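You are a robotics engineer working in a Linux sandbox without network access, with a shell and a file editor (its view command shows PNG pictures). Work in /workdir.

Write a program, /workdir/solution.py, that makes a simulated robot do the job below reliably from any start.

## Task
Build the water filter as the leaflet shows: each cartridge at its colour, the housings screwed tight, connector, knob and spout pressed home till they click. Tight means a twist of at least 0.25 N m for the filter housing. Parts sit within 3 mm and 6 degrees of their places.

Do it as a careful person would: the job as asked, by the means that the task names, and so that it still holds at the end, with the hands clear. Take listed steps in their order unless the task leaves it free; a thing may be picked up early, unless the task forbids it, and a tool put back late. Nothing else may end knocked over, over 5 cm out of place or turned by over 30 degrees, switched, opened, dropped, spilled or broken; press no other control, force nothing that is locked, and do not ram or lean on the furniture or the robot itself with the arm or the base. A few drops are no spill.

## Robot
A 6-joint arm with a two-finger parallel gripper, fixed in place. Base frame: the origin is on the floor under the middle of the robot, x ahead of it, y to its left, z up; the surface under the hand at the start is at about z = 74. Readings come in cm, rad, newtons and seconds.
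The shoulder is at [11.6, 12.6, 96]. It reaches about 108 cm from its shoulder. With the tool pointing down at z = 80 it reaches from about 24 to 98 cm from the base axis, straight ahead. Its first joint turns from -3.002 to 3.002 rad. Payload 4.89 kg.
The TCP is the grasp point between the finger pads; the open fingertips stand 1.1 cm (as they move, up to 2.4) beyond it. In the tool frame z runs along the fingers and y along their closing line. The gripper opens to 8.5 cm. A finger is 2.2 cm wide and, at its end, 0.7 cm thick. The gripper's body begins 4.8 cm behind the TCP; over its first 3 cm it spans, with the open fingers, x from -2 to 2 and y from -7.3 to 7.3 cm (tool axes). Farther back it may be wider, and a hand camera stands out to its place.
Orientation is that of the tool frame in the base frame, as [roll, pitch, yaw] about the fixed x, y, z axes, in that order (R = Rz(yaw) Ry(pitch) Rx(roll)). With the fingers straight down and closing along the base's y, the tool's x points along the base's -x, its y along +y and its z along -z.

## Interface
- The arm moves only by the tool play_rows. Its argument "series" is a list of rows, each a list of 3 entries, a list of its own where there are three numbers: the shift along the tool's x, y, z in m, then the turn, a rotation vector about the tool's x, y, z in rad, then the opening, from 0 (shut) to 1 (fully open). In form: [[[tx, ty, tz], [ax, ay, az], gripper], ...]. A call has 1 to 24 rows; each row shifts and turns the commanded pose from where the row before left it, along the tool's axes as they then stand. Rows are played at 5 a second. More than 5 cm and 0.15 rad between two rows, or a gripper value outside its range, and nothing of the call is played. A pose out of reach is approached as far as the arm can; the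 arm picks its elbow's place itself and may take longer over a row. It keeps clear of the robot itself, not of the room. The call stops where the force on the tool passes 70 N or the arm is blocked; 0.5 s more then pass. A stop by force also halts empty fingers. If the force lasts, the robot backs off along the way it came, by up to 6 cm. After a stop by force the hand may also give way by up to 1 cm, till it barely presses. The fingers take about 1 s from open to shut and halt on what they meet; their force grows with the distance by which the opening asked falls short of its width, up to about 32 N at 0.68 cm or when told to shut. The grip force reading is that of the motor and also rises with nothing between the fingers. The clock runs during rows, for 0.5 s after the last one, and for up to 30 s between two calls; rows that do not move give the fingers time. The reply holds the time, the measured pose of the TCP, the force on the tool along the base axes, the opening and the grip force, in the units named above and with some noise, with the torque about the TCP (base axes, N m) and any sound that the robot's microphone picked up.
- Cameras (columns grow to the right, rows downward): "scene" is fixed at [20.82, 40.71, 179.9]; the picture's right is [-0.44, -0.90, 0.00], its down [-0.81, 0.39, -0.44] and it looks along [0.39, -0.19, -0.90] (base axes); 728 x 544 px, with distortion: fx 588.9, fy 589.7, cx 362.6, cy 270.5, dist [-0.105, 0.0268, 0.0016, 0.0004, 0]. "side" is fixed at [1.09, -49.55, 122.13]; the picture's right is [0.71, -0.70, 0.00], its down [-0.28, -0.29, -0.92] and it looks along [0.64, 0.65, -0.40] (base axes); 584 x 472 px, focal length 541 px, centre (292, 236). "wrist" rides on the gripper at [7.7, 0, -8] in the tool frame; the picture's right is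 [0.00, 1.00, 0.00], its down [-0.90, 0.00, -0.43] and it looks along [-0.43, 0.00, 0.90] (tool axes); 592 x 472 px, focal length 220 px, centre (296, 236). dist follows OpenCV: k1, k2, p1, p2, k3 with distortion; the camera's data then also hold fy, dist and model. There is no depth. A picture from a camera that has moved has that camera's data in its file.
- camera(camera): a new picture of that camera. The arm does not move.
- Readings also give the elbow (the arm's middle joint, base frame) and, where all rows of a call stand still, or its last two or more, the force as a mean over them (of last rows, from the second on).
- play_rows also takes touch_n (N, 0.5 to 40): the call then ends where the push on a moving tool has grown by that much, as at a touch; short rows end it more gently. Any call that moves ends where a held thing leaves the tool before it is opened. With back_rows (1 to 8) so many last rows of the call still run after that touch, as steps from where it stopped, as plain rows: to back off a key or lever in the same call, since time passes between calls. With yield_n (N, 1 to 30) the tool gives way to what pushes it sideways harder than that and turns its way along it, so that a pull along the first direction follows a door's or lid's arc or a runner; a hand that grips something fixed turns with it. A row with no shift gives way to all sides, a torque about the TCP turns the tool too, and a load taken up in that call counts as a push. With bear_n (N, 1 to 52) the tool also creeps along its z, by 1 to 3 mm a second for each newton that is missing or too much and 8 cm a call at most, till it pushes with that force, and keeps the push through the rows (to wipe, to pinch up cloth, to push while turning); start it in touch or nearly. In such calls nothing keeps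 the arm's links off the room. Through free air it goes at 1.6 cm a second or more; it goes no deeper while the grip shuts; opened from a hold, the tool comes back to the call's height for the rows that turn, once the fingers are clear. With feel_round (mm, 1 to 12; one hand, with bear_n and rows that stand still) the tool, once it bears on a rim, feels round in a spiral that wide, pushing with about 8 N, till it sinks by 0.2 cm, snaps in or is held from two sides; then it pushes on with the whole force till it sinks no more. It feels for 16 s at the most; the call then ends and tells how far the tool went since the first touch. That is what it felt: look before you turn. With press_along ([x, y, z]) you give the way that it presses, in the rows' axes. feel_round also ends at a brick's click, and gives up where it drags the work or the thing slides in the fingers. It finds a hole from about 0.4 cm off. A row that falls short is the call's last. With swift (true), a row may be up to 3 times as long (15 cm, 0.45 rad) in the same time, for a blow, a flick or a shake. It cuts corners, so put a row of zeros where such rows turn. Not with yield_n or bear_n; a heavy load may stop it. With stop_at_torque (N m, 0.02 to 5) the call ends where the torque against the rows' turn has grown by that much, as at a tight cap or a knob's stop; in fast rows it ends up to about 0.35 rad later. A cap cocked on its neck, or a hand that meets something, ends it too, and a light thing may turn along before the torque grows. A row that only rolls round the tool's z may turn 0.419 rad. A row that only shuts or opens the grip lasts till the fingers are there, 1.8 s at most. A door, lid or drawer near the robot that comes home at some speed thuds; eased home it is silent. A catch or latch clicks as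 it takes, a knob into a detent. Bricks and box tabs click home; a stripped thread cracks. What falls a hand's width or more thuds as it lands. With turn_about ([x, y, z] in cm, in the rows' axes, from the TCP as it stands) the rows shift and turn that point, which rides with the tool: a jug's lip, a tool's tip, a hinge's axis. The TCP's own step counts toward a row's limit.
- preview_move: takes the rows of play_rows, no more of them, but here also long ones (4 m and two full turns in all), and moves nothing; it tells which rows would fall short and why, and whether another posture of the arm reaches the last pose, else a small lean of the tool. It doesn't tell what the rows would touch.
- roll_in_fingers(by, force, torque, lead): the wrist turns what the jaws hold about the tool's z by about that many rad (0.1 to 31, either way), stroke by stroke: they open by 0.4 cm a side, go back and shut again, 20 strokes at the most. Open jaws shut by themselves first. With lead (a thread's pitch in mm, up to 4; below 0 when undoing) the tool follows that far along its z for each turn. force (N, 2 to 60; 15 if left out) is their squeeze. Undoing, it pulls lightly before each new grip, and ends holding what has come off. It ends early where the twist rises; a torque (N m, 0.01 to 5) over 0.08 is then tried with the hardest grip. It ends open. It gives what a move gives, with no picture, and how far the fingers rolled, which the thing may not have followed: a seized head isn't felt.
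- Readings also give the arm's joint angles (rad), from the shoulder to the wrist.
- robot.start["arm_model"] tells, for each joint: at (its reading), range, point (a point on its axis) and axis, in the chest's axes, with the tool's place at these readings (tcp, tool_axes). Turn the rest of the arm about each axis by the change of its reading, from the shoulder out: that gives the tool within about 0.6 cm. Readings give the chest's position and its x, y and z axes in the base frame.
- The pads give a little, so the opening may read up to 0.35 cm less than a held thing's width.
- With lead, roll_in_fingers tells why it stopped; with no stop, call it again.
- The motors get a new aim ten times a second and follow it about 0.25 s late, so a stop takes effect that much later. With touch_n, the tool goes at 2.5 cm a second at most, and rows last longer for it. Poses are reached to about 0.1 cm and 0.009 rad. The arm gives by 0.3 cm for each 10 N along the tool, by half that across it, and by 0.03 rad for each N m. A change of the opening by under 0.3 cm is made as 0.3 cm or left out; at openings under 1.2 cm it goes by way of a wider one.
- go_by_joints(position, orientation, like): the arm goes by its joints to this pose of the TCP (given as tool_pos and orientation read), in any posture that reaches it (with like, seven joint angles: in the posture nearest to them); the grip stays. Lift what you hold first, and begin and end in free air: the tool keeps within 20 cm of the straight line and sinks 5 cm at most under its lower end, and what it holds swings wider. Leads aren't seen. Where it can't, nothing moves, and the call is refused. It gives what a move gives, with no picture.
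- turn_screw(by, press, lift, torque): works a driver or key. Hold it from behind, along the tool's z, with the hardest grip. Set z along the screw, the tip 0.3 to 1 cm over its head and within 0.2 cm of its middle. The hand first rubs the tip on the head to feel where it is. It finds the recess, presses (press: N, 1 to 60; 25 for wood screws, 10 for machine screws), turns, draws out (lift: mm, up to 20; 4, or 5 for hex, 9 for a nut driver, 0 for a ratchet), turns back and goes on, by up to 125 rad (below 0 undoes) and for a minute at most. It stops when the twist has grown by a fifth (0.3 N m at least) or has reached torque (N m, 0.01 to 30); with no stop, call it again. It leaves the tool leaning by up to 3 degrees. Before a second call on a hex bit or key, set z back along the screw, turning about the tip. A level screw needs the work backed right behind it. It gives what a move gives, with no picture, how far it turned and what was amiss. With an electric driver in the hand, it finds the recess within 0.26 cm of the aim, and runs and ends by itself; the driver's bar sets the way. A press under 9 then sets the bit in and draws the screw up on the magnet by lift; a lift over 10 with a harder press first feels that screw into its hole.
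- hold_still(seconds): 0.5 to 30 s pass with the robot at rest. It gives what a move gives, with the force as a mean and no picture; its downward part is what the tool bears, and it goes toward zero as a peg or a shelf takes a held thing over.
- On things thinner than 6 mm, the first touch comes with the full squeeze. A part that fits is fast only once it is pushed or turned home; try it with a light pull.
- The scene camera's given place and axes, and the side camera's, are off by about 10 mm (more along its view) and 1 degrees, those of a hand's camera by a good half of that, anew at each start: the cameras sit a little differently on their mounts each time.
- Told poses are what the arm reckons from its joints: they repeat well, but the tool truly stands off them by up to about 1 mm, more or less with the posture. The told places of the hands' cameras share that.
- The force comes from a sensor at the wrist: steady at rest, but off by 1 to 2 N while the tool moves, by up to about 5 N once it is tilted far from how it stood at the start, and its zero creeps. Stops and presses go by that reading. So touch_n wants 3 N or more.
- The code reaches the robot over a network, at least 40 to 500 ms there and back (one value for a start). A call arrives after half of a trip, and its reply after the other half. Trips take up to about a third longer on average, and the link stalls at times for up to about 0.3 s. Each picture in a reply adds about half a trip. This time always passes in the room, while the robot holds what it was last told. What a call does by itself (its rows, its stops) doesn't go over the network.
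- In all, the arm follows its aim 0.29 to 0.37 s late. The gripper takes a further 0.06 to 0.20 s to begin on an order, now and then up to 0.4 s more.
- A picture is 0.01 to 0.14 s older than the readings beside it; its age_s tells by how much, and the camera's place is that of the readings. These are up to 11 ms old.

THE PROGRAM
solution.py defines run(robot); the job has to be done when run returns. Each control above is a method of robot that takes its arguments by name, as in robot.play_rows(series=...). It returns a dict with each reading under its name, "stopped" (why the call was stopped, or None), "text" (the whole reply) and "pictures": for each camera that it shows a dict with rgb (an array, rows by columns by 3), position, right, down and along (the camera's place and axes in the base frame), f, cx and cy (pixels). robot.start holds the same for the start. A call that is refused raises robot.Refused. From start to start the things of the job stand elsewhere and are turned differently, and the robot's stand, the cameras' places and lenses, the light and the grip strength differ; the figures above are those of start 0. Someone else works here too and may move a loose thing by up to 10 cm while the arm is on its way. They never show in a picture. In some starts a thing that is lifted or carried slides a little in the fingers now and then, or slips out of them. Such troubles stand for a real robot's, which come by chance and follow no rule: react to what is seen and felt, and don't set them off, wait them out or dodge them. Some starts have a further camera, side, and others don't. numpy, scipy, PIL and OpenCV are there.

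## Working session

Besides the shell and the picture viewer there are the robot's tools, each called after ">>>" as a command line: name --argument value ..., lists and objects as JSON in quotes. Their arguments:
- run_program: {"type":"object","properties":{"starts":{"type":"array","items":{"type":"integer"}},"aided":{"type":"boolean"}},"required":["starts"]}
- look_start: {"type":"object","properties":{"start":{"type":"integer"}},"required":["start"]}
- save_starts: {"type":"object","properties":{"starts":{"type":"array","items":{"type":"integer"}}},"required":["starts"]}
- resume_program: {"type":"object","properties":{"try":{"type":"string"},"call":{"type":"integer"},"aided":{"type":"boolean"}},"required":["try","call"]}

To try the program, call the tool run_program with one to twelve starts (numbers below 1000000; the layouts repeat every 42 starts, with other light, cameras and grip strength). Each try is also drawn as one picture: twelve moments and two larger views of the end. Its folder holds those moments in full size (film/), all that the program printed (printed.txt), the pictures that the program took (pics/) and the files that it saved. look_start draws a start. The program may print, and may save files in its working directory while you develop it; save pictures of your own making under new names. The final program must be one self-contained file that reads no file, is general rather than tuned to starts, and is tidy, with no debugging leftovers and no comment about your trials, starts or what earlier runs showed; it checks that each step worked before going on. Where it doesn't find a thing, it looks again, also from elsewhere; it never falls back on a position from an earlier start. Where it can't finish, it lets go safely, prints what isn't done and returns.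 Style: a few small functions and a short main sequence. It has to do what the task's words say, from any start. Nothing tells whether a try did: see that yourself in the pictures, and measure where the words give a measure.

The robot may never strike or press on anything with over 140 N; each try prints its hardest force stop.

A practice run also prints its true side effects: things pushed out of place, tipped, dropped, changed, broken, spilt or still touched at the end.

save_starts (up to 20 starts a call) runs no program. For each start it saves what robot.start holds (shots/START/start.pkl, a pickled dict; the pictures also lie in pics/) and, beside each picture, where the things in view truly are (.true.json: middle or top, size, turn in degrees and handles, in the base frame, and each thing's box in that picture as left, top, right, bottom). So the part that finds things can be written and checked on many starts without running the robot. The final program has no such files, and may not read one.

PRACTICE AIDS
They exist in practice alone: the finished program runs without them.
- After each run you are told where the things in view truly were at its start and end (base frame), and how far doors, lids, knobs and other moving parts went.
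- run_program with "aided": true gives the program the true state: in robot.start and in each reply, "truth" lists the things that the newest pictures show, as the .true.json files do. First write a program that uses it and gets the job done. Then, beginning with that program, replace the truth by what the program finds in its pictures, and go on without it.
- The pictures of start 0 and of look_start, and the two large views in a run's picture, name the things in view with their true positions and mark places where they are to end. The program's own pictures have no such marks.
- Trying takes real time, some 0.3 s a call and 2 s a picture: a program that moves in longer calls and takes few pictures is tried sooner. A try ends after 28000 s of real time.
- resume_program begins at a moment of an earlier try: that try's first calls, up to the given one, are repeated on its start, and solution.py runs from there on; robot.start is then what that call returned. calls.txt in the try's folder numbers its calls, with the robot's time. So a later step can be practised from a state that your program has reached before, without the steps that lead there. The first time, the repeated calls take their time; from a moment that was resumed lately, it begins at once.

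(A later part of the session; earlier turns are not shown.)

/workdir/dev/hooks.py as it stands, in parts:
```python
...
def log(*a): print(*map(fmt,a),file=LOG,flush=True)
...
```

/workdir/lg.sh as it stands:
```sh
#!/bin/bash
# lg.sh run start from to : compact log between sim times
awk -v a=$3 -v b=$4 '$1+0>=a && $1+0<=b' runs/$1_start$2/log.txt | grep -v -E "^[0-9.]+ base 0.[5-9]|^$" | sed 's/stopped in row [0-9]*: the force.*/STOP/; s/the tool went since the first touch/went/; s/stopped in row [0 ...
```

>>> run_program --starts '[56,57,58,65,68,69,71,72,73,74,75,76]' --aided true

```text
start 56: the program ran to its end; ended at 2800 s after 1363 calls; force stops 0; side effects: none; picture: runs/019_start56/film.png
truly, at the start (base frame, cm): filter base middle [58.0, 19.3, 76.6], turned -94.0 degrees; housing seal middle [53.0, 58.5, 75.9], turned -90.0 degrees; sediment cartridge middle [69.0, 52.9, 79.2], turned 105.0 degrees; end cap middle [43.6, 34.8, 74.6], turned -162.0 degrees; housing seal middle [53.0, 51.5, 75.9], turned -90.0 degrees; carbon cartridge middle [72.4, 46.1, 79.2], turned 115.0 degrees; end cap middle [61.0, 51.5, 75.6], turned -90.0 degrees; housing seal middle [53.0, 44.5, 75.9], turned -90.0 degrees; mineral cartridge middle [77.7, 55.1, 78.2], turned -12.0 degrees; end cap middle [36.3, 51.9, 74.6], turned 6.0 degrees; spout collar middle [45.8, 1.4, 74.6], turned 127.0 degrees; filter housing middle [67.4, -7.4, 77.7], turned -5.0 degrees; filter housing middle [69.0, -14.5, 79.9], turned -90.0 degrees; filter housing middle [79.1, -19.3, 76.7], turned 81.0 degrees; hose connector middle [49.3, -4.8, 75.9], turned 91.0 degrees; filter spout middle [56.3, -22.5, 82.9], turned -90.0 degrees
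truly, at the end (base frame, cm): filter base middle [58.0, 19.4, 76.6], turned -94.0 degrees; housing seal middle [57.5, 13.5, 77.0], turned -117.0 degrees; sediment cartridge middle [58.8, 30.5, 81.0], turned 86.0 degrees; end cap middle [58.7, 30.5, 85.0], turned -139.0 degrees; housing seal middle [58.2, 22.0, 77.0], turned -111.0 degrees; carbon cartridge middle [58.2, 22.0, 81.0], turned 111.0 degrees; end cap middle [58.2, 22.1, 85.0], turned -94.0 degrees; housing seal middle [58.8, 30.5, 77.0], turned -109.0 degrees; mineral cartridge middle [57.7, 13.6, 81.0], turned -46.0 degrees; end cap middle [57.7, 13.6, 85.0], turned -108.0 degrees; spout collar middle [37.4, 28.8, 75.7], turned -45.0 degrees; filter housing middle [58.2, 22.1, 82.1], turned -45.0 degrees; filter housing middle [58.7, 30.5, 82.1], turned -55.0 degrees; filter housing middle [57.6, 13.6, 82.1], turned 128.0 degrees; hose connector middle [59.1, 35.9, 78.8], turned 77.0 degrees; filter spout middle [48.8, -0.8, 75.2], turned 117.0 degrees
1765  the collar is no longer there
2067  the collar could not be taken the right way up
2370  the collar could not be taken the right way up
2425  the collar is no longer there
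2451  the collar did not come between the fingers
GIVEUP collar
2543  the spout did not come between the fingers
2565  the spout did not come between the fingers
2585  the spout did not come between the fingers
2603  the spout was not found
2767  the spout was not found
GIVEUP spout
Stopped because the spout was not found.
The filter is built.
end 2799 cpu 606

start 57: the program ran to its end; ended at 2756 s after 1304 calls; force stops 0; side effects: none; picture: runs/019_start57/film.png
truly, at the start (base frame, cm): filter base middle [63.4, 13.3, 76.6], turned -78.0 degrees; housing seal middle [58.0, 53.5, 75.9], turned -90.0 degrees; sediment cartridge middle [77.8, 41.2, 79.2], turned 43.0 degrees; end cap middle [39.5, 43.5, 74.6], turned 171.0 degrees; housing seal middle [58.0, 46.5, 75.9], turned -90.0 degrees; carbon cartridge middle [67.8, 38.6, 79.2], turned -126.0 degrees; end cap middle [66.0, 46.5, 75.6], turned -90.0 degrees; housing seal middle [58.0, 39.5, 75.9], turned -90.0 degrees; mineral cartridge middle [81.4, 63.6, 75.8], turned 152.0 degrees; end cap middle [56.4, 62.1, 74.6], turned 8.0 degrees; spout collar middle [87.7, -17.6, 74.6], turned -156.0 degrees; filter housing middle [74.0, -11.7, 79.9], turned -90.0 degrees; filter housing middle [74.0, -19.5, 79.9], turned -90.0 degrees; filter housing middle [74.0, -27.3, 79.9], turned -90.0 degrees; hose connector middle [51.1, -12.6, 74.9], turned -31.0 degrees; filter spout middle [61.3, -27.5, 82.9], turned -90.0 degrees
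truly, at the end (base frame, cm): filter base middle [63.4, 13.3, 76.6], turned -78.0 degrees; housing seal middle [64.6, 7.6, 77.0], turned -107.0 degrees; sediment cartridge middle [61.0, 24.3, 81.0], turned 94.0 degrees; end cap middle [64.5, 7.7, 85.0], turned -124.0 degrees; housing seal middle [62.8, 15.9, 77.0], turned -119.0 degrees; carbon cartridge middle [62.8, 16.0, 81.0], turned -141.0 degrees; end cap middle [61.0, 24.3, 85.0], turned -119.0 degrees; housing seal middle [61.0, 24.3, 77.0], turned -88.0 degrees; mineral cartridge middle [64.6, 7.7, 81.0], turned 147.0 degrees; end cap middle [60.0, 10.6, 77.4], turned 58.0 degrees; spout collar middle [67.5, 2.0, 77.4], turned 29.0 degrees; filter housing middle [73.7, 23.8, 76.8], turned 180.0 degrees; filter housing middle [61.0, 24.3, 82.1], turned -62.0 degrees; filter housing middle [64.6, 7.7, 82.1], turned -54.0 degrees; hose connector middle [59.8, 29.5, 78.8], turned 122.0 degrees; filter spout middle [64.8, 1.3, 84.8], turned -77.0 degrees
227  the seal did not come between the fingers
249  the seal did not come between the fingers
273  the seal slipped out of the fingers
601  a move was cut short (stopped in row 4: the held thing left the tool; 
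708  the cap did not come between the fingers
958  the cap did not go home
1024  a move was cut short (stopped in row 8: the held thing left the tool; 
1253  the cap was not found
1397  the cap was not found
1516  the cap was not found
1666  the cap was not found
1821  the cap was not found
GIVEUP cap
2236  the connector is no longer there
The filter is built.
end 2755 cpu 891

start 58: the program ran to its end; ended at 3298 s after 1267 calls; force stops 0; side effects: filter housing2 on the floor; picture: runs/019_start58/film.png
truly, at the start (base frame, cm): filter base middle [56.3, 19.9, 76.6], turned -95.0 degrees; housing seal middle [53.0, 58.5, 75.9], turned -90.0 degrees; sediment cartridge middle [78.4, 48.2, 75.8], turned 92.0 degrees; end cap middle [59.7, 68.1, 74.6], turned 93.0 degrees; housing seal middle [53.0, 51.5, 75.9], turned -90.0 degrees; carbon cartridge middle [63.2, 45.6, 79.2], turned -168.0 degrees; end cap middle [61.0, 51.5, 75.6], turned -90.0 degrees; housing seal middle [53.0, 44.5, 75.9], turned -90.0 degrees; mineral cartridge middle [75.3, 57.6, 78.2], turned 28.0 degrees; end cap middle [68.0, 20.3, 74.6], turned -100.0 degrees; spout collar middle [78.0, -11.8, 74.6], turned 40.0 degrees; filter housing middle [69.0, -6.7, 79.9], turned -90.0 degrees; filter housing middle [69.0, -14.5, 79.9], turned -90.0 degrees; filter housing middle [77.1, -24.1, 77.3], turned 0.0 degrees; hose connector middle [55.6, -2.0, 75.1], turned 74.0 degrees; filter spout middle [56.3, -22.5, 82.9], turned -90.0 degrees
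truly, at the end (base frame, cm): 
768 BUG row 1 steps farther than a row can; nothing moved
1303  the housing was not found
1478  the housing was not found
1637  the housing was not found
1805  the housing was not found
1963  the housing was not found
GIVEUP housing
2121  the knob did not come between the fingers
2142  the knob has something in the way of the fingers
2161  the knob was not found
2263  the knob has something in the way of the fingers
2284  the knob was not found
GIVEUP knob
2696  a move was cut short (stopped in row 2: the held thing left the tool; 
2897  the cap did not come between the fingers
2923  the cap has something in the way of the fingers
3243  the cap has something in the way of the fingers
3264  the cap was not found
GIVEUP cap
Stopped because the cap was not found.
Not done: spout.
end 3297 cpu 1675

start 65: the program ran to its end; ended at 2393 s after 1210 calls; force stops 0; side effects: none; picture: runs/019_start65/film.png
truly, at the start (base frame, cm): filter base middle [72.7, -6.5, 76.6], turned -89.0 degrees; housing seal middle [68.0, 33.5, 75.9], turned -90.0 degrees; sediment cartridge middle [90.8, 24.6, 78.2], turned 156.0 degrees; end cap middle [79.1, 47.2, 74.6], turned -95.0 degrees; housing seal middle [68.0, 26.5, 75.9], turned -90.0 degrees; carbon cartridge middle [82.9, 8.6, 78.2], turned 79.0 degrees; end cap middle [76.0, 26.5, 75.6], turned -90.0 degrees; housing seal middle [68.0, 19.5, 75.9], turned -90.0 degrees; mineral cartridge middle [77.5, 32.8, 79.2], turned 2.0 degrees; end cap middle [54.1, 6.7, 74.6], turned 71.0 degrees; spout collar middle [62.4, -14.1, 74.6], turned -92.0 degrees; filter housing middle [84.0, -31.7, 79.9], turned -90.0 degrees; filter housing middle [84.0, -39.5,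 79.9], turned -90.0 degrees; filter housing middle [84.0, -47.3, 79.9], turned -90.0 degrees; hose connector middle [62.6, -28.2, 74.9], turned 177.0 degrees; filter spout middle [71.3, -47.5, 82.9], turned -90.0 degrees
truly, at the end (base frame, cm): filter base middle [72.6, -6.5, 76.6], turned -89.0 degrees; housing seal middle [72.6, -3.8, 77.0], turned -122.0 degrees; sediment cartridge middle [51.9, -7.1, 78.2], turned -174.0 degrees; end cap middle [79.1, 47.2, 74.6], turned -95.0 degrees; housing seal middle [71.0, 4.2, 78.1], turned -78.0 degrees; carbon cartridge middle [72.7, -3.8, 81.0], turned 140.0 degrees; end cap middle [76.0, 26.5, 75.6], turned -90.0 degrees; housing seal middle [72.4, 4.6, 77.0], turned -105.0 degrees; mineral cartridge middle [77.5, 32.8, 79.2], turned 2.0 degrees; end cap middle [72.7, -3.8, 85.0], turned 73.0 degrees; spout collar middle [74.4, -18.6, 77.4], turned -139.0 degrees; filter housing middle [84.0, -31.6, 79.9], turned -91.0 degrees; filter housing middle [72.6, -3.8, 82.1], turned -81.0 degrees; filter housing middle [84.0, -47.3, 79.9], turned -90.0 degrees; hose connector middle [72.4, 10.1, 78.8], turned -120.0 degrees; filter spout middle [71.6, -18.6, 84.8], turned -89.0 degrees
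114 BUG row 1 steps farther than a row can; nothing moved
292  the seal slipped out of the fingers
323  the seal did not come between the fingers
340  the seal slipped out of the fingers
390  the seal did not come between the fingers
408  the seal was not found
GIVEUP seal
526  the sediment cartridge did not go home
705  the sediment cartridge did not go home
815  the sediment cartridge did not go home
926  the sediment cartridge did not go home
1037  the sediment cartridge did not go home
GIVEUP sediment cartridge
1195 BUG row 1 steps farther than a row can; nothing moved
1979  the spout is no longer there
2070  the spout is no longer there
2116  the spout stands loose in its socket
2314  the spout stands loose in its socket
The filter is built.
end 2392 cpu 555

start 68: the program ran to its end; ended at 2905 s after 1250 calls; force stops 0; side effects: filter end2 on the floor; picture: runs/019_start68/film.png
truly, at the start (base frame, cm): filter base middle [59.6, 20.5, 76.6], turned -88.0 degrees; housing seal middle [53.0, 58.5, 75.9], turned -90.0 degrees; sediment cartridge middle [72.1, 51.1, 79.2], turned -23.0 degrees; end cap middle [49.9, 68.1, 74.6], turned 57.0 degrees; housing seal middle [53.0, 51.5, 75.9], turned -90.0 degrees; carbon cartridge middle [65.0, 43.1, 79.2], turned 96.0 degrees; end cap middle [61.0, 51.5, 75.6], turned -90.0 degrees; housing seal middle [53.0, 44.5, 75.9], turned -90.0 degrees; mineral cartridge middle [73.2, 64.8, 78.2], turned -154.0 degrees; end cap middle [83.9, 45.3, 74.6], turned 98.0 degrees; spout collar middle [43.1, -0.2, 74.6], turned -26.0 degrees; filter housing middle [69.0, -6.7, 79.9], turned -90.0 degrees; filter housing middle [69.0, -14.5, 79.9], turned -90.0 degrees; filter housing middle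 [77.4, -16.7, 76.7], turned -63.0 degrees; hose connector middle [44.7, -8.0, 74.9], turned 19.0 degrees; filter spout middle [56.3, -22.5, 82.9], turned -90.0 degrees
truly, at the end (base frame, cm): filter base middle [59.6, 20.5, 76.6], turned -88.0 degrees; housing seal middle [59.5, 23.2, 77.0], turned -135.0 degrees; sediment cartridge middle [59.2, 31.7, 81.0], turned -36.0 degrees; end cap middle [59.6, 23.1, 85.0], turned 14.0 degrees; housing seal middle [59.2, 31.7, 77.0], turned -117.0 degrees; carbon cartridge middle [59.5, 23.1, 81.0], turned 45.0 degrees; end cap middle [59.2, 31.7, 85.0], turned -103.0 degrees; housing seal middle [59.7, 14.6, 77.0], turned -152.0 degrees; mineral cartridge middle [59.8, 14.7, 81.0], turned 171.0 degrees; spout collar middle [61.6, 8.6, 77.4], turned 125.0 degrees; filter housing middle [59.5, 23.2, 82.1], turned 42.0 degrees; filter housing middle [59.2, 31.7, 82.1], turned -50.0 degrees; filter housing middle [72.3, -3.9, 77.7], turned -115.0 degrees; hose connector middle [59.0, 37.1, 78.8], turned 95.0 degrees; filter spout middle [54.5, 11.1, 76.9], turned -176.0 degrees; tap knob middle [58.3, 4.4, 77.9], turned -104.0 degrees
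723  the cap was not found
853  the cap was not found
985  the cap was not found
1102  the cap was not found
1231  the cap was not found
GIVEUP cap
2186  the spout did not come between the fingers
2391  the spout was not found
2550  the spout was not found
2715  the spout was not found
2873  the spout was not found
GIVEUP spout
Stopped because the spout was not found.
The filter is built.
end 2905 cpu 1394

start 69: the program ran to its end; ended at 2553 s after 1147 calls; force stops 0; side effects: none; picture: runs/019_start69/film.png
truly, at the start (base frame, cm): filter base middle [61.1, -16.7, 76.6], turned -84.0 degrees; housing seal middle [58.0, 23.5, 75.9], turned -90.0 degrees; sediment cartridge middle [82.2, 18.5, 78.2], turned -159.0 degrees; end cap middle [89.9, 10.6, 74.6], turned -135.0 degrees; housing seal middle [58.0, 16.5, 75.9], turned -90.0 degrees; carbon cartridge middle [74.0, 9.5, 79.2], turned -90.0 degrees; end cap middle [66.0, 16.5, 75.6], turned -90.0 degrees; housing seal middle [58.0, 9.5, 75.9], turned -90.0 degrees; mineral cartridge middle [72.3, 31.8, 78.2], turned -11.0 degrees; end cap middle [67.4, 7.7, 75.6], turned 64.0 degrees; spout collar middle [87.0, -41.6, 74.6], turned 83.0 degrees; filter housing middle [71.7, -39.2, 77.7], turned 90.0 degrees; filter housing middle [74.0, -49.5, 79.9], turned -90.0 degrees; filter housing middle [74.0, -57.3, 79.9], turned -90.0 degrees; hose connector middle [50.4, -41.6, 74.9], turned 126.0 degrees; filter spout middle [61.3, -57.5, 82.9], turned -90.0 degrees
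truly, at the end (base frame, cm): filter base middle [61.2, -16.7, 76.6], turned -84.0 degrees; housing seal middle [61.9, -22.5, 77.0], turned -145.0 degrees; sediment cartridge middle [60.0, -5.6, 81.0], turned 147.0 degrees; end cap middle [60.9, -14.0, 85.0], turned -114.0 degrees; housing seal middle [60.8, -14.1, 77.0], turned -130.0 degrees; carbon cartridge middle [60.9, -14.0, 81.0], turned -114.0 degrees; end cap middle [61.7, -22.5, 85.0], turned -54.0 degrees; housing seal middle [60.0, -5.6, 77.0], turned -114.0 degrees; mineral cartridge middle [61.7, -22.5, 81.0], turned -64.0 degrees; end cap middle [60.0, -5.6, 85.0], turned 55.0 degrees; spout collar middle [64.0, -28.4, 77.4], turned -39.0 degrees; filter housing middle [61.8, -22.5, 82.1], turned -56.0 degrees; filter housing middle [60.0, -5.6, 82.1], turned -75.0 degrees; filter housing middle [60.9, -14.0, 82.1], turned -7.0 degrees; hose connector middle [59.4, -0.2, 78.8], turned -131.0 degrees; filter spout middle [61.1, -35.5, 76.0], turned -113.0 degrees
734  the cap did not go home
1534  the collar slipped out of the fingers
1597  a move was cut short (stopped in row 15: the held thing left the tool;
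1635  the collar did not come between the fingers
1819  the spout is no longer there
2031  the spout was not found
2190  the spout was not found
2358  the spout was not found
2523  the spout was not found
GIVEUP spout
The filter is built.
end 2552 cpu 790

start 71: the program ran to its end; ended at 3144 s after 1229 calls; force stops 0; side effects: none; picture: runs/019_start71/film.png
truly, at the start (base frame, cm): filter base middle [65.4, 19.6, 76.6], turned -82.0 degrees; housing seal middle [58.0, 58.5, 75.9], turned -90.0 degrees; sediment cartridge middle [85.2, 53.2, 75.8], turned -7.0 degrees; end cap middle [63.3, 67.7, 74.6], turned 17.0 degrees; housing seal middle [58.0, 51.5, 75.9], turned -90.0 degrees; carbon cartridge middle [76.8, 46.2, 79.2], turned -36.0 degrees; end cap middle [66.0, 51.5, 75.6], turned -90.0 degrees; housing seal middle [58.0, 44.5, 75.9], turned -90.0 degrees; mineral cartridge middle [82.3, 59.6, 78.2], turned 16.0 degrees; end cap middle [49.5, 21.6, 74.6], turned -51.0 degrees; spout collar middle [87.2, -21.3, 74.6], turned 13.0 degrees; filter housing middle [83.7, -9.6, 76.7], turned 162.0 degrees; filter housing middle [74.0, -14.5, 79.9], turned -90.0 degrees; filter housing middle [74.0, -22.3, 79.9], turned -90.0 degrees; hose connector middle [55.8, -10.5, 75.9], turned -114.0 degrees; filter spout middle [61.3, -22.5, 82.9], turned -90.0 degrees
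truly, at the end (base frame, cm): filter base middle [65.3, 19.4, 76.6], turned -82.0 degrees; housing seal middle [66.1, 13.8, 77.0], turned -163.0 degrees; sediment cartridge middle [63.7, 30.6, 81.0], turned 109.0 degrees; end cap middle [66.0, 13.7, 85.0], turned -111.0 degrees; housing seal middle [64.9, 22.1, 77.0], turned -112.0 degrees; carbon cartridge middle [64.9, 22.1, 81.0], turned -58.0 degrees; end cap middle [63.7, 30.5, 85.0], turned -97.0 degrees; housing seal middle [63.7, 30.5, 77.0], turned -95.0 degrees; mineral cartridge middle [66.0, 13.7, 81.0], turned 150.0 degrees; end cap middle [64.9, 22.1, 85.0], turned 19.0 degrees; spout collar middle [68.5, 7.8, 77.4], turned 92.0 degrees; filter housing middle [64.9, 22.1, 82.1], turned -25.0 degrees; filter housing middle [66.1, 13.7, 82.1], turned -55.0 degrees; filter housing middle [63.7, 30.5, 82.1], turned -28.0 degrees; hose connector middle [62.9, 35.9, 78.8], turned -63.0 degrees; filter spout middle [67.4, 9.5, 83.2], turned -77.0 degrees
562  the cap did not come between the fingers
2392  the spout was not found
2570  the spout was not found
2755  the spout was not found
2934  the spout was not found
3113  the spout was not found
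GIVEUP spout
Stopped because the spout was not found.
The filter is built.
end 3144 cpu 872

start 72: the program ran to its end; ended at 1257 s after 631 calls; force stops 0; side effects: filter end2 is still touched; picture: runs/019_start72/film.png
truly, at the start (base frame, cm): filter base middle [62.2, 14.4, 76.6], turned -99.0 degrees; housing seal middle [58.0, 53.5, 75.9], turned -90.0 degrees; sediment cartridge middle [72.7, 42.6, 79.2], turned -29.0 degrees; end cap middle [38.7, 35.6, 74.6], turned -35.0 degrees; housing seal middle [58.0, 46.5, 75.9], turned -90.0 degrees; carbon cartridge middle [84.9, 40.7, 75.8], turned -92.0 degrees; end cap middle [66.0, 46.5, 75.6], turned -90.0 degrees; housing seal middle [58.0, 39.5, 75.9], turned -90.0 degrees; mineral cartridge middle [82.9, 52.3, 75.8], turned 90.0 degrees; end cap middle [46.7, 62.7, 74.6], turned -146.0 degrees; spout collar middle [49.6, -12.0, 74.6], turned -48.0 degrees; filter housing middle [74.0, -11.7, 79.9], turned -90.0 degrees; filter housing middle [74.0, -19.5, 79.9], turned -90.0 degrees; filter housing middle [83.2, -26.1, 76.8], turned 64.0 degrees; hose connector middle [54.1, -5.0, 74.9], turned 58.0 degrees; filter spout middle [61.3, -27.5, 82.9], turned -90.0 degrees
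truly, at the end (base frame, cm): filter base middle [62.2, 14.4, 76.6], turned -99.0 degrees; housing seal middle [61.3, 8.8, 77.0], turned -138.0 degrees; sediment cartridge middle [64.1, 25.5, 81.0], turned 164.0 degrees; end cap middle [64.0, 25.5, 85.0], turned -44.0 degrees; housing seal middle [62.7, 17.1, 77.0], turned -113.0 degrees; carbon cartridge middle [62.6, 17.1, 81.0], turned -61.0 degrees; end cap middle [62.6, 17.1, 85.0], turned -100.0 degrees; housing seal middle [64.0, 25.4, 77.0], turned -115.0 degrees; mineral cartridge middle [61.3, 8.7, 81.0], turned 54.0 degrees; end cap middle [40.6, 10.7, 162.3], turned 179.0 degrees; spout collar middle [49.6, -12.0, 74.6], turned -48.0 degrees; filter housing middle [74.0, -11.7, 79.9], turned -90.0 degrees; filter housing middle [74.0, -19.5, 79.9], turned -90.0 degrees; filter housing middle [83.2, -26.1, 76.8], turned 64.0 degrees; hose connector middle [54.1, -5.0, 74.9], turned 58.0 degrees; filter spout middle [61.3, -27.5, 82.9], turned -90.0 degrees
149  the seal does not sit right
393  the carbon cartridge was not found
869  the cap does not sit right
1021  the cap did not go home
1180  the cap did not go home
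1182  there is no clear way
1185  there is no clear way
GIVEUP cap
1187  there is no clear way
1189  there is no clear way
1191  there is no clear way
1194  there is no clear way
1196  there is no clear way
GIVEUP cap
1199  there is no clear way
1201  there is no clear way
1203  there is no clear way
1206  there is no clear way
1208  there is no clear way
GIVEUP housing
1210  there is no clear way
1213  there is no clear way
1215  there is no clear way
1218  there is no clear way
1220  there is no clear way
GIVEUP knob
1223  there is no clear way
1225  there is no clear way
1227  there is no clear way
1230  there is no clear way
1232  there is no clear way
GIVEUP connector
1234  there is no clear way
1237  there is no clear way
1240  there is no clear way
1243  there is no clear way
1245  there is no clear way
GIVEUP collar
1247  there is no clear way
1249  there is no clear way
1252  there is no clear way
1254  there is no clear way
1256  there is no clear way
GIVEUP spout
1256  there is no clear way
Stopped because there is no clear way.
The filter is built.
end 1256 cpu 191

start 73: the program ran to its end; ended at 2802 s after 1249 calls; force stops 0; side effects: none; picture: runs/019_start73/film.png
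truly, at the start (base frame, cm): filter base middle [59.3, 13.8, 76.6], turned -97.0 degrees; housing seal middle [53.0, 53.5, 75.9], turned -90.0 degrees; sediment cartridge middle [71.8, 45.8, 79.2], turned -86.0 degrees; end cap middle [67.9, 52.3, 75.6], turned -126.0 degrees; housing seal middle [53.0, 46.5, 75.9], turned -90.0 degrees; carbon cartridge middle [69.0, 39.5, 79.2], turned -90.0 degrees; end cap middle [61.0, 46.5, 75.6], turned -90.0 degrees; housing seal middle [53.0, 39.5, 75.9], turned -90.0 degrees; mineral cartridge middle [73.7, 62.1, 78.2], turned -13.0 degrees; end cap middle [82.7, 47.3, 74.6], turned -164.0 degrees; spout collar middle [80.2, -19.2, 74.6], turned -50.0 degrees; filter housing middle [69.0, -11.7, 79.9], turned -90.0 degrees; filter housing middle [69.0, -19.5, 79.9], turned -90.0 degrees; filter housing middle [69.0, -27.3, 79.9], turned -90.0 degrees; hose connector middle [43.5, -7.6, 74.9], turned -39.0 degrees; filter spout middle [56.3, -27.5, 82.9], turned -90.0 degrees
truly, at the end (base frame, cm): filter base middle [59.2, 13.8, 76.6], turned -96.0 degrees; housing seal middle [59.4, 16.4, 77.0], turned 34.0 degrees; sediment cartridge middle [60.3, 25.0, 81.0], turned -110.0 degrees; end cap middle [60.3, 25.0, 85.0], turned -132.0 degrees; housing seal middle [60.3, 25.0, 77.0], turned -127.0 degrees; carbon cartridge middle [59.5, 16.5, 81.0], turned -126.0 degrees; end cap middle [58.5, 8.1, 85.0], turned -87.0 degrees; housing seal middle [58.5, 8.1, 77.0], turned 157.0 degrees; mineral cartridge middle [58.6, 8.0, 81.0], turned 65.0 degrees; end cap middle [59.5, 16.5, 85.0], turned 176.0 degrees; spout collar middle [59.5, 1.7, 77.4], turned 76.0 degrees; filter housing middle [58.5, 8.1, 82.1], turned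 -18.0 degrees; filter housing middle [60.3, 25.0, 82.1], turned -57.0 degrees; filter housing middle [59.4, 16.5, 82.1], turned -63.0 degrees; hose connector middle [60.9, 30.3, 78.8], turned 22.0 degrees; filter spout middle [51.5, 0.8, 77.4], turned 149.0 degrees
126  the seal did not come between the fingers
236  the seal slipped out of the fingers
345  the seal did not come between the fingers
807  a move was cut short (stopped in row 2: the held thing left the tool; 
2106  the spout was not found
2274  the spout was not found
2438  the spout was not found
2606  the spout was not found
2769  the spout was not found
GIVEUP spout
Stopped because the spout was not found.
The filter is built.
end 2801 cpu 858

start 74: the program ran to its end; ended at 2280 s after 981 calls; force stops 0; side effects: none; picture: runs/019_start74/film.png
truly, at the start (base frame, cm): filter base middle [69.2, 18.0, 76.6], turned -88.0 degrees; housing seal middle [63.0, 58.5, 75.9], turned -90.0 degrees; sediment cartridge middle [81.5, 48.9, 79.2], turned 176.0 degrees; end cap middle [54.4, 60.2, 74.6], turned 15.0 degrees; housing seal middle [63.0, 51.5, 75.9], turned -90.0 degrees; carbon cartridge middle [87.8, 45.7, 78.2], turned 109.0 degrees; end cap middle [71.0, 51.5, 75.6], turned -90.0 degrees; housing seal middle [63.0, 44.5, 75.9], turned -90.0 degrees; mineral cartridge middle [86.5, 59.1, 78.2], turned 177.0 degrees; end cap middle [57.9, 16.9, 74.6], turned 37.0 degrees; spout collar middle [51.5, -22.0, 74.6], turned -118.0 degrees; filter housing middle [79.0, -6.7, 79.9], turned -90.0 degrees; filter housing middle [77.2, -15.2, 77.7], turned -25.0 degrees; filter housing middle [79.0, -22.3, 79.9], turned -90.0 degrees; hose connector middle [53.6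, -8.7, 74.9], turned 65.0 degrees; filter spout middle [66.3, -22.5, 82.9], turned -90.0 degrees
truly, at the end (base frame, cm): filter base middle [69.4, 18.1, 76.6], turned -88.0 degrees; housing seal middle [73.6, 11.3, 79.2], turned -117.0 degrees; sediment cartridge middle [68.9, 29.3, 81.0], turned 164.0 degrees; end cap middle [49.5, 31.3, 74.6], turned 60.0 degrees; housing seal middle [69.3, 20.8, 77.0], turned -114.0 degrees; carbon cartridge middle [69.2, 20.8, 81.0], turned 142.0 degrees; end cap middle [69.2, 20.8, 85.0], turned -103.0 degrees; housing seal middle [69.0, 29.3, 77.0], turned -34.0 degrees; mineral cartridge middle [86.5, 59.1, 78.2], turned 177.0 degrees; end cap middle [68.9, 29.4, 85.0], turned 54.0 degrees; spout collar middle [65.6, -1.2, 75.7], turned 0.0 degrees; filter housing middle [69.0, 29.3, 82.1], turned -65.0 degrees; filter housing middle [69.3, 20.8, 82.1], turned 127.0 degrees; filter housing middle [79.1, 8.6, 78.4], turned -79.0 degrees; hose connector middle [68.8, 34.7, 78.8], turned -103.0 degrees; filter spout middle [66.0, 12.1, 76.8], turned -163.0 degrees
223  a move was cut short (stopped in row 1: the held thing left the tool; 
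255  the seal lies where it can't be gripped
269  the seal lies where it can't be gripped
284  the seal lies where it can't be gripped
312  the seal was not found
GIVEUP seal
1367  the collar did not come between the fingers
1422  the collar did not come between the fingers
1500  the collar did not come between the fingers
1527  the collar did not come between the fingers
1554  the collar did not come between the fingers
GIVEUP collar
1711  the spout is no longer there
1942  a move was cut short (stopped in row 11: the held thing left the tool;
2042  the spout stands loose in its socket
2060  the spout was not found
2275  the spout stands loose in its socket
GIVEUP spout
The filter is built.
end 2279 cpu 1185

start 75: the program ran to its end; ended at 3114 s after 1235 calls; force stops 0; side effects: none; picture: runs/019_start75/film.png
truly, at the start (base frame, cm): filter base middle [57.7, 8.3, 76.6], turned -90.0 degrees; housing seal middle [53.0, 48.5, 75.9], turned -90.0 degrees; sediment cartridge middle [78.9, 45.5, 78.2], turned 126.0 degrees; end cap middle [71.2, 46.1, 75.6], turned 63.0 degrees; housing seal middle [53.0, 41.5, 75.9], turned -90.0 degrees; carbon cartridge middle [67.9, 35.7, 79.2], turned -67.0 degrees; end cap middle [61.0, 41.5, 75.6], turned -90.0 degrees; housing seal middle [53.0, 34.5, 75.9], turned -90.0 degrees; mineral cartridge middle [76.7, 54.2, 78.2], turned 72.0 degrees; end cap middle [42.4, 34.3, 74.6], turned 52.0 degrees; spout collar middle [38.5, -12.7, 74.6], turned 163.0 degrees; filter housing middle [67.2, -14.4, 77.7], turned 90.0 degrees; filter housing middle [78.1, -30.3, 76.7], turned 80.0 degrees; filter housing middle [69.0, -32.3, 79.9], turned -90.0 degrees; hose connector middle [55.0, -13.4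, 75.9], turned 42.0 degrees; filter spout middle [56.3, -32.5, 82.9], turned -90.0 degrees
truly, at the end (base frame, cm): filter base middle [57.7, 8.3, 76.6], turned -90.0 degrees; housing seal middle [58.7, 11.7, 78.2], turned -147.0 degrees; sediment cartridge middle [57.7, 19.5, 81.0], turned 78.0 degrees; end cap middle [69.8, 47.8, 75.6], turned 76.0 degrees; housing seal middle [57.7, 2.6, 77.0], turned -174.0 degrees; carbon cartridge middle [68.0, 35.8, 79.2], turned -66.0 degrees; end cap middle [61.2, 41.8, 75.6], turned -90.0 degrees; housing seal middle [57.6, 19.5, 77.0], turned -134.0 degrees; mineral cartridge middle [103.1, 33.5, 75.8], turned 0.0 degrees; end cap middle [57.7, 19.5, 85.0], turned 27.0 degrees; spout collar middle [59.3, -3.7, 77.4], turned -169.0 degrees; filter housing middle [67.2, -14.4, 77.7], turned 90.0 degrees; filter housing middle [78.1, -30.3, 76.7], turned 80.0 degrees; filter housing middle [57.6, 19.5, 82.1], turned -118.0 degrees; hose connector middle [57.6, 24.9, 78.8], turned 18.0 degrees; filter spout middle [56.5, -3.9, 84.8], turned -86.0 degrees
152  the seal slipped out of the fingers
225  the seal does not sit right
261  the seal did not come between the fingers
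408  the seal did not come between the fingers
439  a move was cut short (stopped in row 15: the held thing left the tool;
474  the seal is no longer there
498  the seal did not come between the fingers
584  the seal did not come between the fingers
GIVEUP seal
724  a move was cut short (stopped in row 1: the held thing left the tool; 
857  a move was cut short (stopped in row 6: the held thing left the tool; 
1168  the mineral cartridge was not found
1344  the mineral cartridge was not found
1517  the mineral cartridge was not found
1691  the mineral cartridge was not found
1803  the mineral cartridge lies where it can't be gripped
GIVEUP mineral cartridge
2287  the connector slipped out of the fingers
2385  the connector slipped out of the fingers
2699  the spout slipped out of the fingers
2777  a move was cut short (stopped in row 4: the held thing left the tool; 
3045  the spout is no longer there
The filter is built.
end 3114 cpu 902

start 76: the program ran to its end; ended at 2332 s after 1141 calls; force stops 0; side effects: none; picture: runs/019_start76/film.png
truly, at the start (base frame, cm): filter base middle [59.2, 9.5, 76.6], turned -92.0 degrees; housing seal middle [53.0, 48.5, 75.9], turned -90.0 degrees; sediment cartridge middle [71.9, 42.8, 79.2], turned -24.0 degrees; end cap middle [72.0, 61.4, 74.6], turned 97.0 degrees; housing seal middle [53.0, 41.5, 75.9], turned -90.0 degrees; carbon cartridge middle [66.5, 25.3, 75.9], turned -1.0 degrees; end cap middle [61.0, 41.5, 75.6], turned -90.0 degrees; housing seal middle [53.0, 34.5, 75.9], turned -90.0 degrees; mineral cartridge middle [76.9, 53.2, 78.2], turned 178.0 degrees; end cap middle [62.4, 53.3, 75.2], turned 38.0 degrees; spout collar middle [46.3, 1.8, 74.6], turned -50.0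 degrees; filter housing middle [66.7, -19.6, 77.7], turned 61.0 degrees; filter housing middle [76.9, -24.6, 77.3], turned 0.0 degrees; filter housing middle [65.7, -30.5, 77.7], turned -167.0 degrees; hose connector middle [51.8, -18.3, 75.9], turned -137.0 degrees; filter spout middle [56.3, -32.5, 82.9], turned -90.0 degrees
truly, at the end (base frame, cm): filter base middle [59.1, 9.4, 76.6], turned -92.0 degrees; housing seal middle [59.2, 12.2, 77.0], turned -123.0 degrees; sediment cartridge middle [38.7, 22.3, 78.2], turned -48.0 degrees; end cap middle [72.0, 61.4, 74.6], turned 97.0 degrees; housing seal middle [59.5, 22.3, 78.1], turned -124.0 degrees; carbon cartridge middle [59.3, 12.1, 81.0], turned 177.0 degrees; end cap middle [59.3, 12.1, 85.0], turned -122.0 degrees; housing seal middle [59.6, 20.5, 77.0], turned -70.0 degrees; mineral cartridge middle [76.9, 53.2, 78.2], turned 178.0 degrees; end cap middle [62.4, 53.3, 75.2], turned 38.0 degrees; spout collar middle [60.3, -2.6, 77.4], turned -33.0 degrees; filter housing middle [37.3, -9.6, 78.9], turned -61.0 degrees; filter housing middle [76.9, -24.6, 77.3], turned 0.0 degrees; filter housing middle [59.2, 12.1, 82.1], turned -126.0 degrees; hose connector middle [59.8, 26.0, 78.8], turned 170.0 degrees; filter spout middle [57.5, -2.3, 84.8], turned -95.0 degrees
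129  the seal slipped out of the fingers
367  the seal did not come between the fingers
414  the seal did not come between the fingers
435  the seal did not come between the fingers
457  the seal was not found
553  the seal lies where it can't be gripped
GIVEUP seal
700  the sediment cartridge did not go home
807  the sediment cartridge did not go home
907  the sediment cartridge did not go home
1012  the sediment cartridge did not go home
1129  the sediment cartridge did not go home
GIVEUP sediment cartridge
1609  the housing could not be taken the right way up
2170  the spout is no longer there
The filter is built.
end 2331 cpu 405
```

```bash
cd /workdir/dev
cat > drops.py <<'E'
import sys,re,glob,collections
tot=collections.Counter(); bad=collections.Counter(); slow=collections.Counter()
for d in sorted(glob.glob(f'/workdir/runs/{sys.argv[1]}_start*')):
    ev=[]; cur=None
    for l in open(d+'/log.txt'):
        w=l.split()
        if len(w)<2: continue
        if w[1]=='TESTDROP' or (w[1]=='SETBACK' and ('left the tool' in l or 'slipped' in l)):
            if cur: cur['end']='drop'; ev.append(cur)
            cur=dict(t=float(w[0]),name=w[2] if w[1]=='TESTDROP' else '?',n=0,nudge=0,end='',found='')
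        elif cur:
            if len(w)>3 and w[2]=='found' and not cur['found']: cur['found']=' '.join(w[3:]); cur['name']=w[3] if cur['name']=='?' else cur['name']
            if w[1]=='SETBACK': cur['n']+=1
            if w[1]=='nudge': cur['nudge']+=1
            if w[1] in('DONE','GIVEUP'): cur['end']=w[1]; cur['dt']=float(w[0])-cur['t']; ev.append(cur); cur=None
    for e in ev:
        k=e['name'][:4]; tot[k]+=1; bad[k]+=e['end']=='GIVEUP'; slow[k]+=e['n']>0
        if e['n'] or e['nudge'] or e['end']=='GIVEUP': print(d[-2:],int(e['t']),e['name'],e['end'],'set',e['n'],'nudge',e['nudge'],e['found'][:90])
print({k:(tot[k],slow[k],bad[k]) for k in tot})
E
python3 drops.py 019
```

```text
56 1564 collar GIVEUP set 5 nudge 0 collar 0.68 [10.56 -7.96 0.72] err[0.03 -0.01 0.04] t176/180
56 2478 spout GIVEUP set 5 nudge 0 spout 0.55 [23.09 0.54 2.06] err[0.07 0.02 0.15] t96/95
57 194 seal drop set 2 nudge 0 seal 0.88 [4.14 -0.28 4.27] err[0.01 0.00 0.07] t26/24
57 829 cap drop set 1 nudge 0 cap 0.67 [-18.35 -11.22 0.63] err[-0.09 -0.12 -0.05] t0/180
57 1184 housing GIVEUP set 5 nudge 0 housing 0.57 [-2.52 2.07 14.18] err[0.01 0.02 -0.09] t27/29
58 2017 knob GIVEUP set 5 nudge 1 knob 0.71 [20.74 1.13 1.43]
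58 2774 spout GIVEUP set 4 nudge 0 spout 0.65 [16.99 -9.83 1.10] err[0.14 -0.09 0.19] t92/91
65 292 seal drop set 1 nudge 0 seal 0.76 [-12.34 -1.19 4.22] err[0.02 0.01 0.14] t25/24
65 340 seal GIVEUP set 2 nudge 0 seal 0.57 [-12.17 -1.33 4.15] err[-0.03 -0.03 0.10] t23/24
65 531 sediment GIVEUP set 4 nudge 0 sediment cartridge 0.90 [-12.80 -9.10 2.06] err[0.01 -0.06 0.16] t90/90
65 1532 connector DONE set 0 nudge 1 connector 0.45 [4.68 -10.72 0.82] err[-0.18 -1.16 -0.05] t102/90
65 1793 spout drop set 1 nudge 0 housing 0.70 [40.89 10.78 5.87] err[-0.06 -0.05 0.05] t1/0
65 2013 spout DONE set 3 nudge 0 spout 0.64 [0.85 -4.04 4.80] err[-0.12 -0.04 0.04] t87/88
68 583 cap GIVEUP set 5 nudge 0 housing 0.68 [35.22 8.28 6.04] err[-0.02 0.05 0.01] t0/0
68 1738 connector DONE set 0 nudge 7 connector 0.85 [10.10 -6.11 1.05] err[-0.09 -0.04 0.10] t90/90
68 2123 spout drop set 1 nudge 0 spout 0.69 [27.07 -1.45 2.23] err[0.15 0.10 -0.01] t95/96
68 2214 spout GIVEUP set 4 nudge 0 housing 0.77 [24.76 11.84 3.86] err[0.01 -0.02 0.00] t91/90
69 597 cap DONE set 1 nudge 0 cap 0.71 [-15.03 3.27 3.41] err[0.02 -0.13 -0.10] t0/180
69 1597 collar drop set 1 nudge 0 collar 0.68 [1.97 -6.31 1.90] err[-0.03 -0.06 0.12] t91/90
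69 1755 spout drop set 1 nudge 0 spout 0.71 [22.38 0.98 2.36] err[0.00 0.13 0.11] t96/95
69 1855 spout GIVEUP set 4 nudge 0 
71 2194 spout GIVEUP set 5 nudge 0 
72 808 cap GIVEUP set 5 nudge 0 cap 0.60 [5.98 -6.99 0.54] err[0.06 0.32 -0.20] t6/180
73 91 seal DONE set 1 nudge 0 seal 0.89 [-20.32 -6.20 2.57] err[0.05 -0.02 0.08] t13/12
73 310 seal DONE set 1 nudge 0 seal 0.92 [0.83 -1.20 4.04] err[0.03 0.04 0.11] t20/20
73 1926 spout GIVEUP set 5 nudge 0 
74 223 seal GIVEUP set 4 nudge 3 seal 0.89 [5.51 -1.62 4.16] err[-0.00 -0.05 0.05] t24/24
74 1289 collar GIVEUP set 5 nudge 3 collar 0.47 [5.63 0.05 3.92] err[-13.53 3.98 2.25] t151/90
74 1580 spout drop set 1 nudge 0 spout 0.68 [35.72 0.04 1.99] err[0.12 -0.02 0.19] t92/92
74 1942 collar GIVEUP set 3 nudge 0 collar 0.47 [6.45 -13.39 2.18] err[-12.75 -9.00 0.58] t86/90
75 152 seal DONE set 2 nudge 1 seal 0.70 [-21.32 -2.80 1.32] err[0.12 -0.04 0.16] t18/19
75 363 seal drop set 1 nudge 0 seal 0.93 [-24.48 -2.64 1.73] err[-0.04 -0.04 -0.03] t9/10
75 439 seal GIVEUP set 3 nudge 2 seal 0.90 [-3.65 1.39 4.12] err[0.03 -0.08 -0.02] t24/24
75 989 mineral GIVEUP set 5 nudge 1 housing 0.81 [38.85 20.41 2.60] err[0.19 0.09 -0.19] t90/91
75 2857 spout DONE set 1 nudge 1 spout 0.78 [31.83 4.43 1.82] err[0.08 0.12 -0.07] t91/91
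76 586 sediment GIVEUP set 5 nudge 0 sediment cartridge 0.83 [-17.43 3.19 7.06] err[-0.00 0.04 0.03] t0/0
76 1334 housing DONE set 1 nudge 0 housing 0.90 [14.89 -8.35 2.87] err[0.00 0.08 0.05] t92/91
76 2108 spout drop set 1 nudge 0 spout 0.58 [18.61 1.76 2.00] err[-0.20 0.15 0.94] t88/77
{'seal': (25, 9, 3), 'sedi': (9, 2, 2), 'carb': (5, 0, 0), 'cap': (19, 4, 2), 'hous': (14, 2, 1), 'knob': (11, 1, 1), 'conn': (16, 0, 0), 'coll': (18, 4, 3), 'spou': (23, 13, 6), 'mine': (5, 1, 1)}
```

```bash
cd /workdir; ./lg.sh 019 72 800 1186 150 | head -90; grep -A12 -m1 "Traceback" runs/019_start65/log.txt | cut -c1-140 | tail -12; grep -B3 -m1 "Traceback" runs/019_start65/log.txt | cut -c1-140
```

```text
800.60 picked w 4.40 f 29.10 [0.02 0.00 0.02]
808.20 SLID line_up cap [-5.85 4.07 5.88] tilt 0 / 30.48 w 6.40 down [0.30 0.45 0.84]
808.20 TESTDROP cap [0.06 -8.76 17.39]
808.20 recover
812.30 search_near
821.10 #137 found cap 0.60 [5.98 -6.99 0.54] err[0.06 0.32 -0.20] t6/180
821.10 missing [] cpu 147
821.10 audit
821.10 refind_base
847.80 #139 SITS NOT cap 0.00 [-0.08 0.05 -0.10] deg 2.48 err[0.00 0.07 -0.03] t0/0
853.30 #141 SITS cap 0.75 [-0.02 0.06 -0.00] deg 2.32 err[0.00 0.07 -0.03] t0/0
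853.30 #141 SITS NOT cap 0.00 [0.01 0.08 -0.19] deg 1.21 err[0.00 0.00 -0.05] t0/0
857.90 #143 SITS NOT cap 0.00 [0.07 0.06 -0.07] deg 1.02 err[0.00 0.00 -0.05] t0/0
857.90 #143 SITS carbon cartridge 0.55 [0.01 0.07 0.00] deg 0.64 err[-0.01 0.00 -0.00] t0/180
857.90 #143 SITS mineral cartridge 0.71 [0.00 0.04 -0.09] deg 0.43 err[-0.02 0.04 -0.03] t0/180
862.70 #145 inspect cap True 0.83 [-2.64 0.08 10.92] moved [0.07 -0.07 -0.08] err[0.06 0.08 -0.13] t3/0
865.20 #146 SITS NOT cap 0.00 [0.03 0.05 -0.06] deg 0.58 err[0.00 0.00 -0.05] t0/0
869.70 #148 SITS NOT cap 0.00 [0.07 0.07 -0.12] deg 0.86 err[0.00 0.00 -0.05] t0/0
869.70 SETBACK fit_part the cap does not sit right
869.70 recover
877.80 search_near
890.70 missing ['cap'] cpu 172
890.70 #154 inspect cap False 0.83 [-2.70 0.00 11.00] moved [0.00 0.00 0.00] err[0.00 0.00 -0.05] t0/0
914.60 #156 inspect cap True 0.57 [5.92 -7.04 0.62] moved [-0.02 0.06 0.15] err[0.01 0.29 -0.06] t0/180
914.60 grasp 6 s cost 4.93 slant -10.00 lean 10.00 gap 1.50 seats True roll 0.20
930.80 picked w 4.35 f 28.80 [0.02 0.00 0.04]
935.60 #158 inhand 0.47 0.48 [0.03 -0.00 0.04] deg 1.48 err[-0.10 0.28 -0.12] t1/180
938.90 #159 inhand 0.46 0.63 [0.05 -0.00 0.28] deg 0.35 err[-0.02 0.32 -0.39] t0/178
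    942.60 insert touch=4 at [-2.59 -0.36 14.25] F [0.00 -0.80 1.20] Tz 0.03 w 4.35 STOP
    960.10 insert bear_=6 feel_=3 at [-2.30 -0.29 14.23] F [0.90 -0.30 7.20] Tz 0.03 w 4.35 went: [0.03, -0.28, -0.01]
    961.40 insert touch=4 at [-2.25 -0.31 14.23] F [-0.20 -1.00 1.70] Tz 0.01 w 4.35 STOP
961.40 NOT INSERTED short 0.88 [0.03 -0.35]
964.70 #160 inhand 0.36 0.50 [-0.02 0.00 0.02] deg 1.20 err[-0.12 0.32 -0.42] t1/179
968.00 #161 inhand 0.69 0.67 [0.00 -0.00 -0.02] deg 0.63 err[-0.04 0.39 -0.36] t0/179
    971.70 insert touch=4 at [-2.58 -0.50 14.24] F [-0.20 -0.70 1.10] Tz 0.04 w 4.35 STOP
    989.20 insert bear_=6 feel_=4 at [-2.67 -0.53 14.24] F [-0.90 -1.80 7.10] Tz 0.03 w 4.35 went: [-0.03, 0.07, -0.01]
    990.50 insert touch=4 at [-2.67 -0.52 14.24] F [-0.10 -1.30 1.60] Tz 0.07 w 4.35 STOP
990.50 NOT INSERTED short 0.91 [-0.02 0.10]
993.90 #162 inhand 0.38 0.52 [0.36 0.00 -0.74] deg 3.25 err[0.10 -0.12 0.25] t3/179
997.30 #163 inhand 0.64 0.61 [-0.00 0.00 -0.01] deg 0.60 err[0.05 -0.22 0.29] t1/177
    1000.50 insert touch=4 at [-2.74 -0.00 14.20] F [-0.30 -1.50 1.40] Tz 0.06 w 4.35 STOP
    1018.00 insert bear_=6 feel_=5 at [-2.90 -0.60 14.20] F [-0.80 -3.30 8.20] Tz 0.06 w 4.35 went: [-0.51, 0.25, 0.0]
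    1019.30 insert touch=4 at [-2.91 -0.57 14.21] F [-0.20 -1.70 2.40] Tz 0.06 w 4.32 STOP
1019.30 NOT INSERTED short 1.52 [-0.46 0.31]
1021.00 SETBACK fit_part the cap did not go home
1021.00 recover
1023.10 put_aside
1023.10 set_down
1026.00 #164 inhand 0.52 0.56 [0.01 -0.00 -0.02] deg 3.21 err[0.05 -0.17 0.25] t3/179
    1029.50 set_down touch=3 at [-3.99 -21.16 2.69] F [-0.40 -1.20 1.10] Tz 0.05 w 4.32 STOP
1039.00 #166 inspect cap True 0.70 [-4.07 -20.71 0.48] moved [0.30 -0.01 -0.54] 
1039.00 grasp 1 s cost 34.49 slant -125.00 lean 55.00 gap 1.50 seats False roll -0.23
1051.00 picked w 4.35 f 28.90 [0.00 0.00 0.01]
1053.30 set_down
1060.70 #168 inhand 0.65 0.66 [0.10 -0.01 0.14] deg 0.33 err[0.16 0.22 -0.12] t90/90
    1064.60 set_down touch=3 at [-5.09 -22.49 3.62] F [0.80 -1.60 2.50] Tz 0.05 w 4.35 STOP
1075.70 #170 inspect cap True 0.69 [-4.29 -20.91 2.14] moved [0.12 0.29 -0.04] err[-0.02 0.13 -0.18] t87/90
1075.70 grasp 2 s cost 9.90 slant -35.00 lean 56.85 gap 1.50 seats True roll -0.03
1089.20 picked w 4.40 f 28.60 [-0.02 0.00 -0.02]
1096.20 #172 inhand 0.74 0.76 [0.08 0.00 0.10] deg 1.58 err[-0.04 0.26 0.03] t1/3
1099.50 #173 inhand 0.43 0.63 [0.00 0.00 0.00] deg 0.21 err[-0.15 0.23 -0.04] t0/2
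    1102.80 insert touch=4 at [-1.73 -1.58 13.56] F [-0.60 -1.70 0.70] Tz 0.11 w 4.40 STOP
    1120.30 insert bear_=6 feel_=3 at [-1.88 -1.33 13.57] F [-2.00 -3.30 7.50] Tz 0.09 w 4.40 went: [0.21, 0.13, 0.0]
    1121.60 insert touch=4 at [-1.91 -1.33 13.57] F [-1.30 -1.70 1.90] Tz 0.05 w 4.40 STOP
1121.60 NOT INSERTED short 1.32 [0.28 0.10]
1125.00 #174 inhand 0.69 0.71 [-0.01 0.00 -0.00] deg 0.72 err[-0.12 0.23 -0.02] t1/2
1128.30 #175 inhand 0.53 0.57 [-0.02 0.00 -0.04] deg 1.31 err[-0.05 0.26 -0.01] t1/2
    1131.50 insert touch=4 at [-1.74 -1.61 13.52] F [-0.30 -1.10 1.30] Tz 0.11 w 4.40 STOP
    1149.00 insert bear_=6 feel_=4 at [-1.59 -1.60 13.49] F [-0.50 -2.70 6.40] Tz 0.06 w 4.40 went: [-0.04, -0.17, -0.01]
    1150.20 insert touch=4 at [-1.64 -1.55 13.46] F [-0.30 -1.30 0.50] Tz 0.09 w 4.40 STOP
1150.20 NOT INSERTED short 1.29 [0.04 -0.13]
1153.60 #176 inhand 0.48 0.50 [-0.01 -0.00 -0.02] deg 0.68 err[-0.10 0.22 0.05] t1/1
1157.00 #177 inhand 0.48 0.50 [-0.00 -0.00 -0.01] deg 0.13 err[-0.06 0.18 0.07] t1/2
    1160.10 insert touch=4 at [-1.76 -1.62 13.52] F [-0.50 -1.00 1.10] Tz 0.09 w 4.40 STOP
    1177.60 insert bear_=6 feel_=5 at [-1.40 -1.98 13.49] F [2.50 -2.70 5.50] Tz 0.07 w 4.40 went: [-0.43, -0.29, 0.0]
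    1178.90 insert touch=4 at [-1.45 -2.00 13.49] F [0.40 -2.50 1.80] Tz 0.06 w 4.40 STOP
1178.90 NOT INSERTED short 1.38 [-0.43 -0.26]
1180.60 SETBACK fit_part the cap did not go home
1180.60 recover
1182.80 put_aside
1182.80 set_down
1182.80 SETBACK set_down there is no clear way
1182.80 recover
1185.00 put_aside
1185.00 set_down
1185.00 SETBACK set_down there is no clear way
1185.00 GIVEUP cap
1185.00 recover
  File "solution.py", line 1903, in g
    try: r=f(*a,**k)
           ~^^^^^^^^
  File "solution.py", line 200, in play
    self.read(self.robot.play_rows(series=rows, **options))
              ~~~~~~~~~~~~~~~~~~~~^^^^^^^^^^^^^^^^^^^^^^^^
           ~~~~~~~~~~~~^^
Refused: row 1 steps farther than a row can; nothing moved
110.50 picked w 0.68 f 31.30 [0.04 0.00 -0.25]
114.70 SLID line_up seal [-1.54 -3.19 9.79] tilt 0 / 0.32 w 0.00 down [-0.00 0.00 1.00]
    114.70 line_up at [-11.98 -1.57 14.95] F [0.50 -0.70 0.20] Tz -0.01 w 0.00 heard: thud stopped in row 8: the held thing left the tool; t
114.70 SETBACK play Traceback (most recent call last):
```

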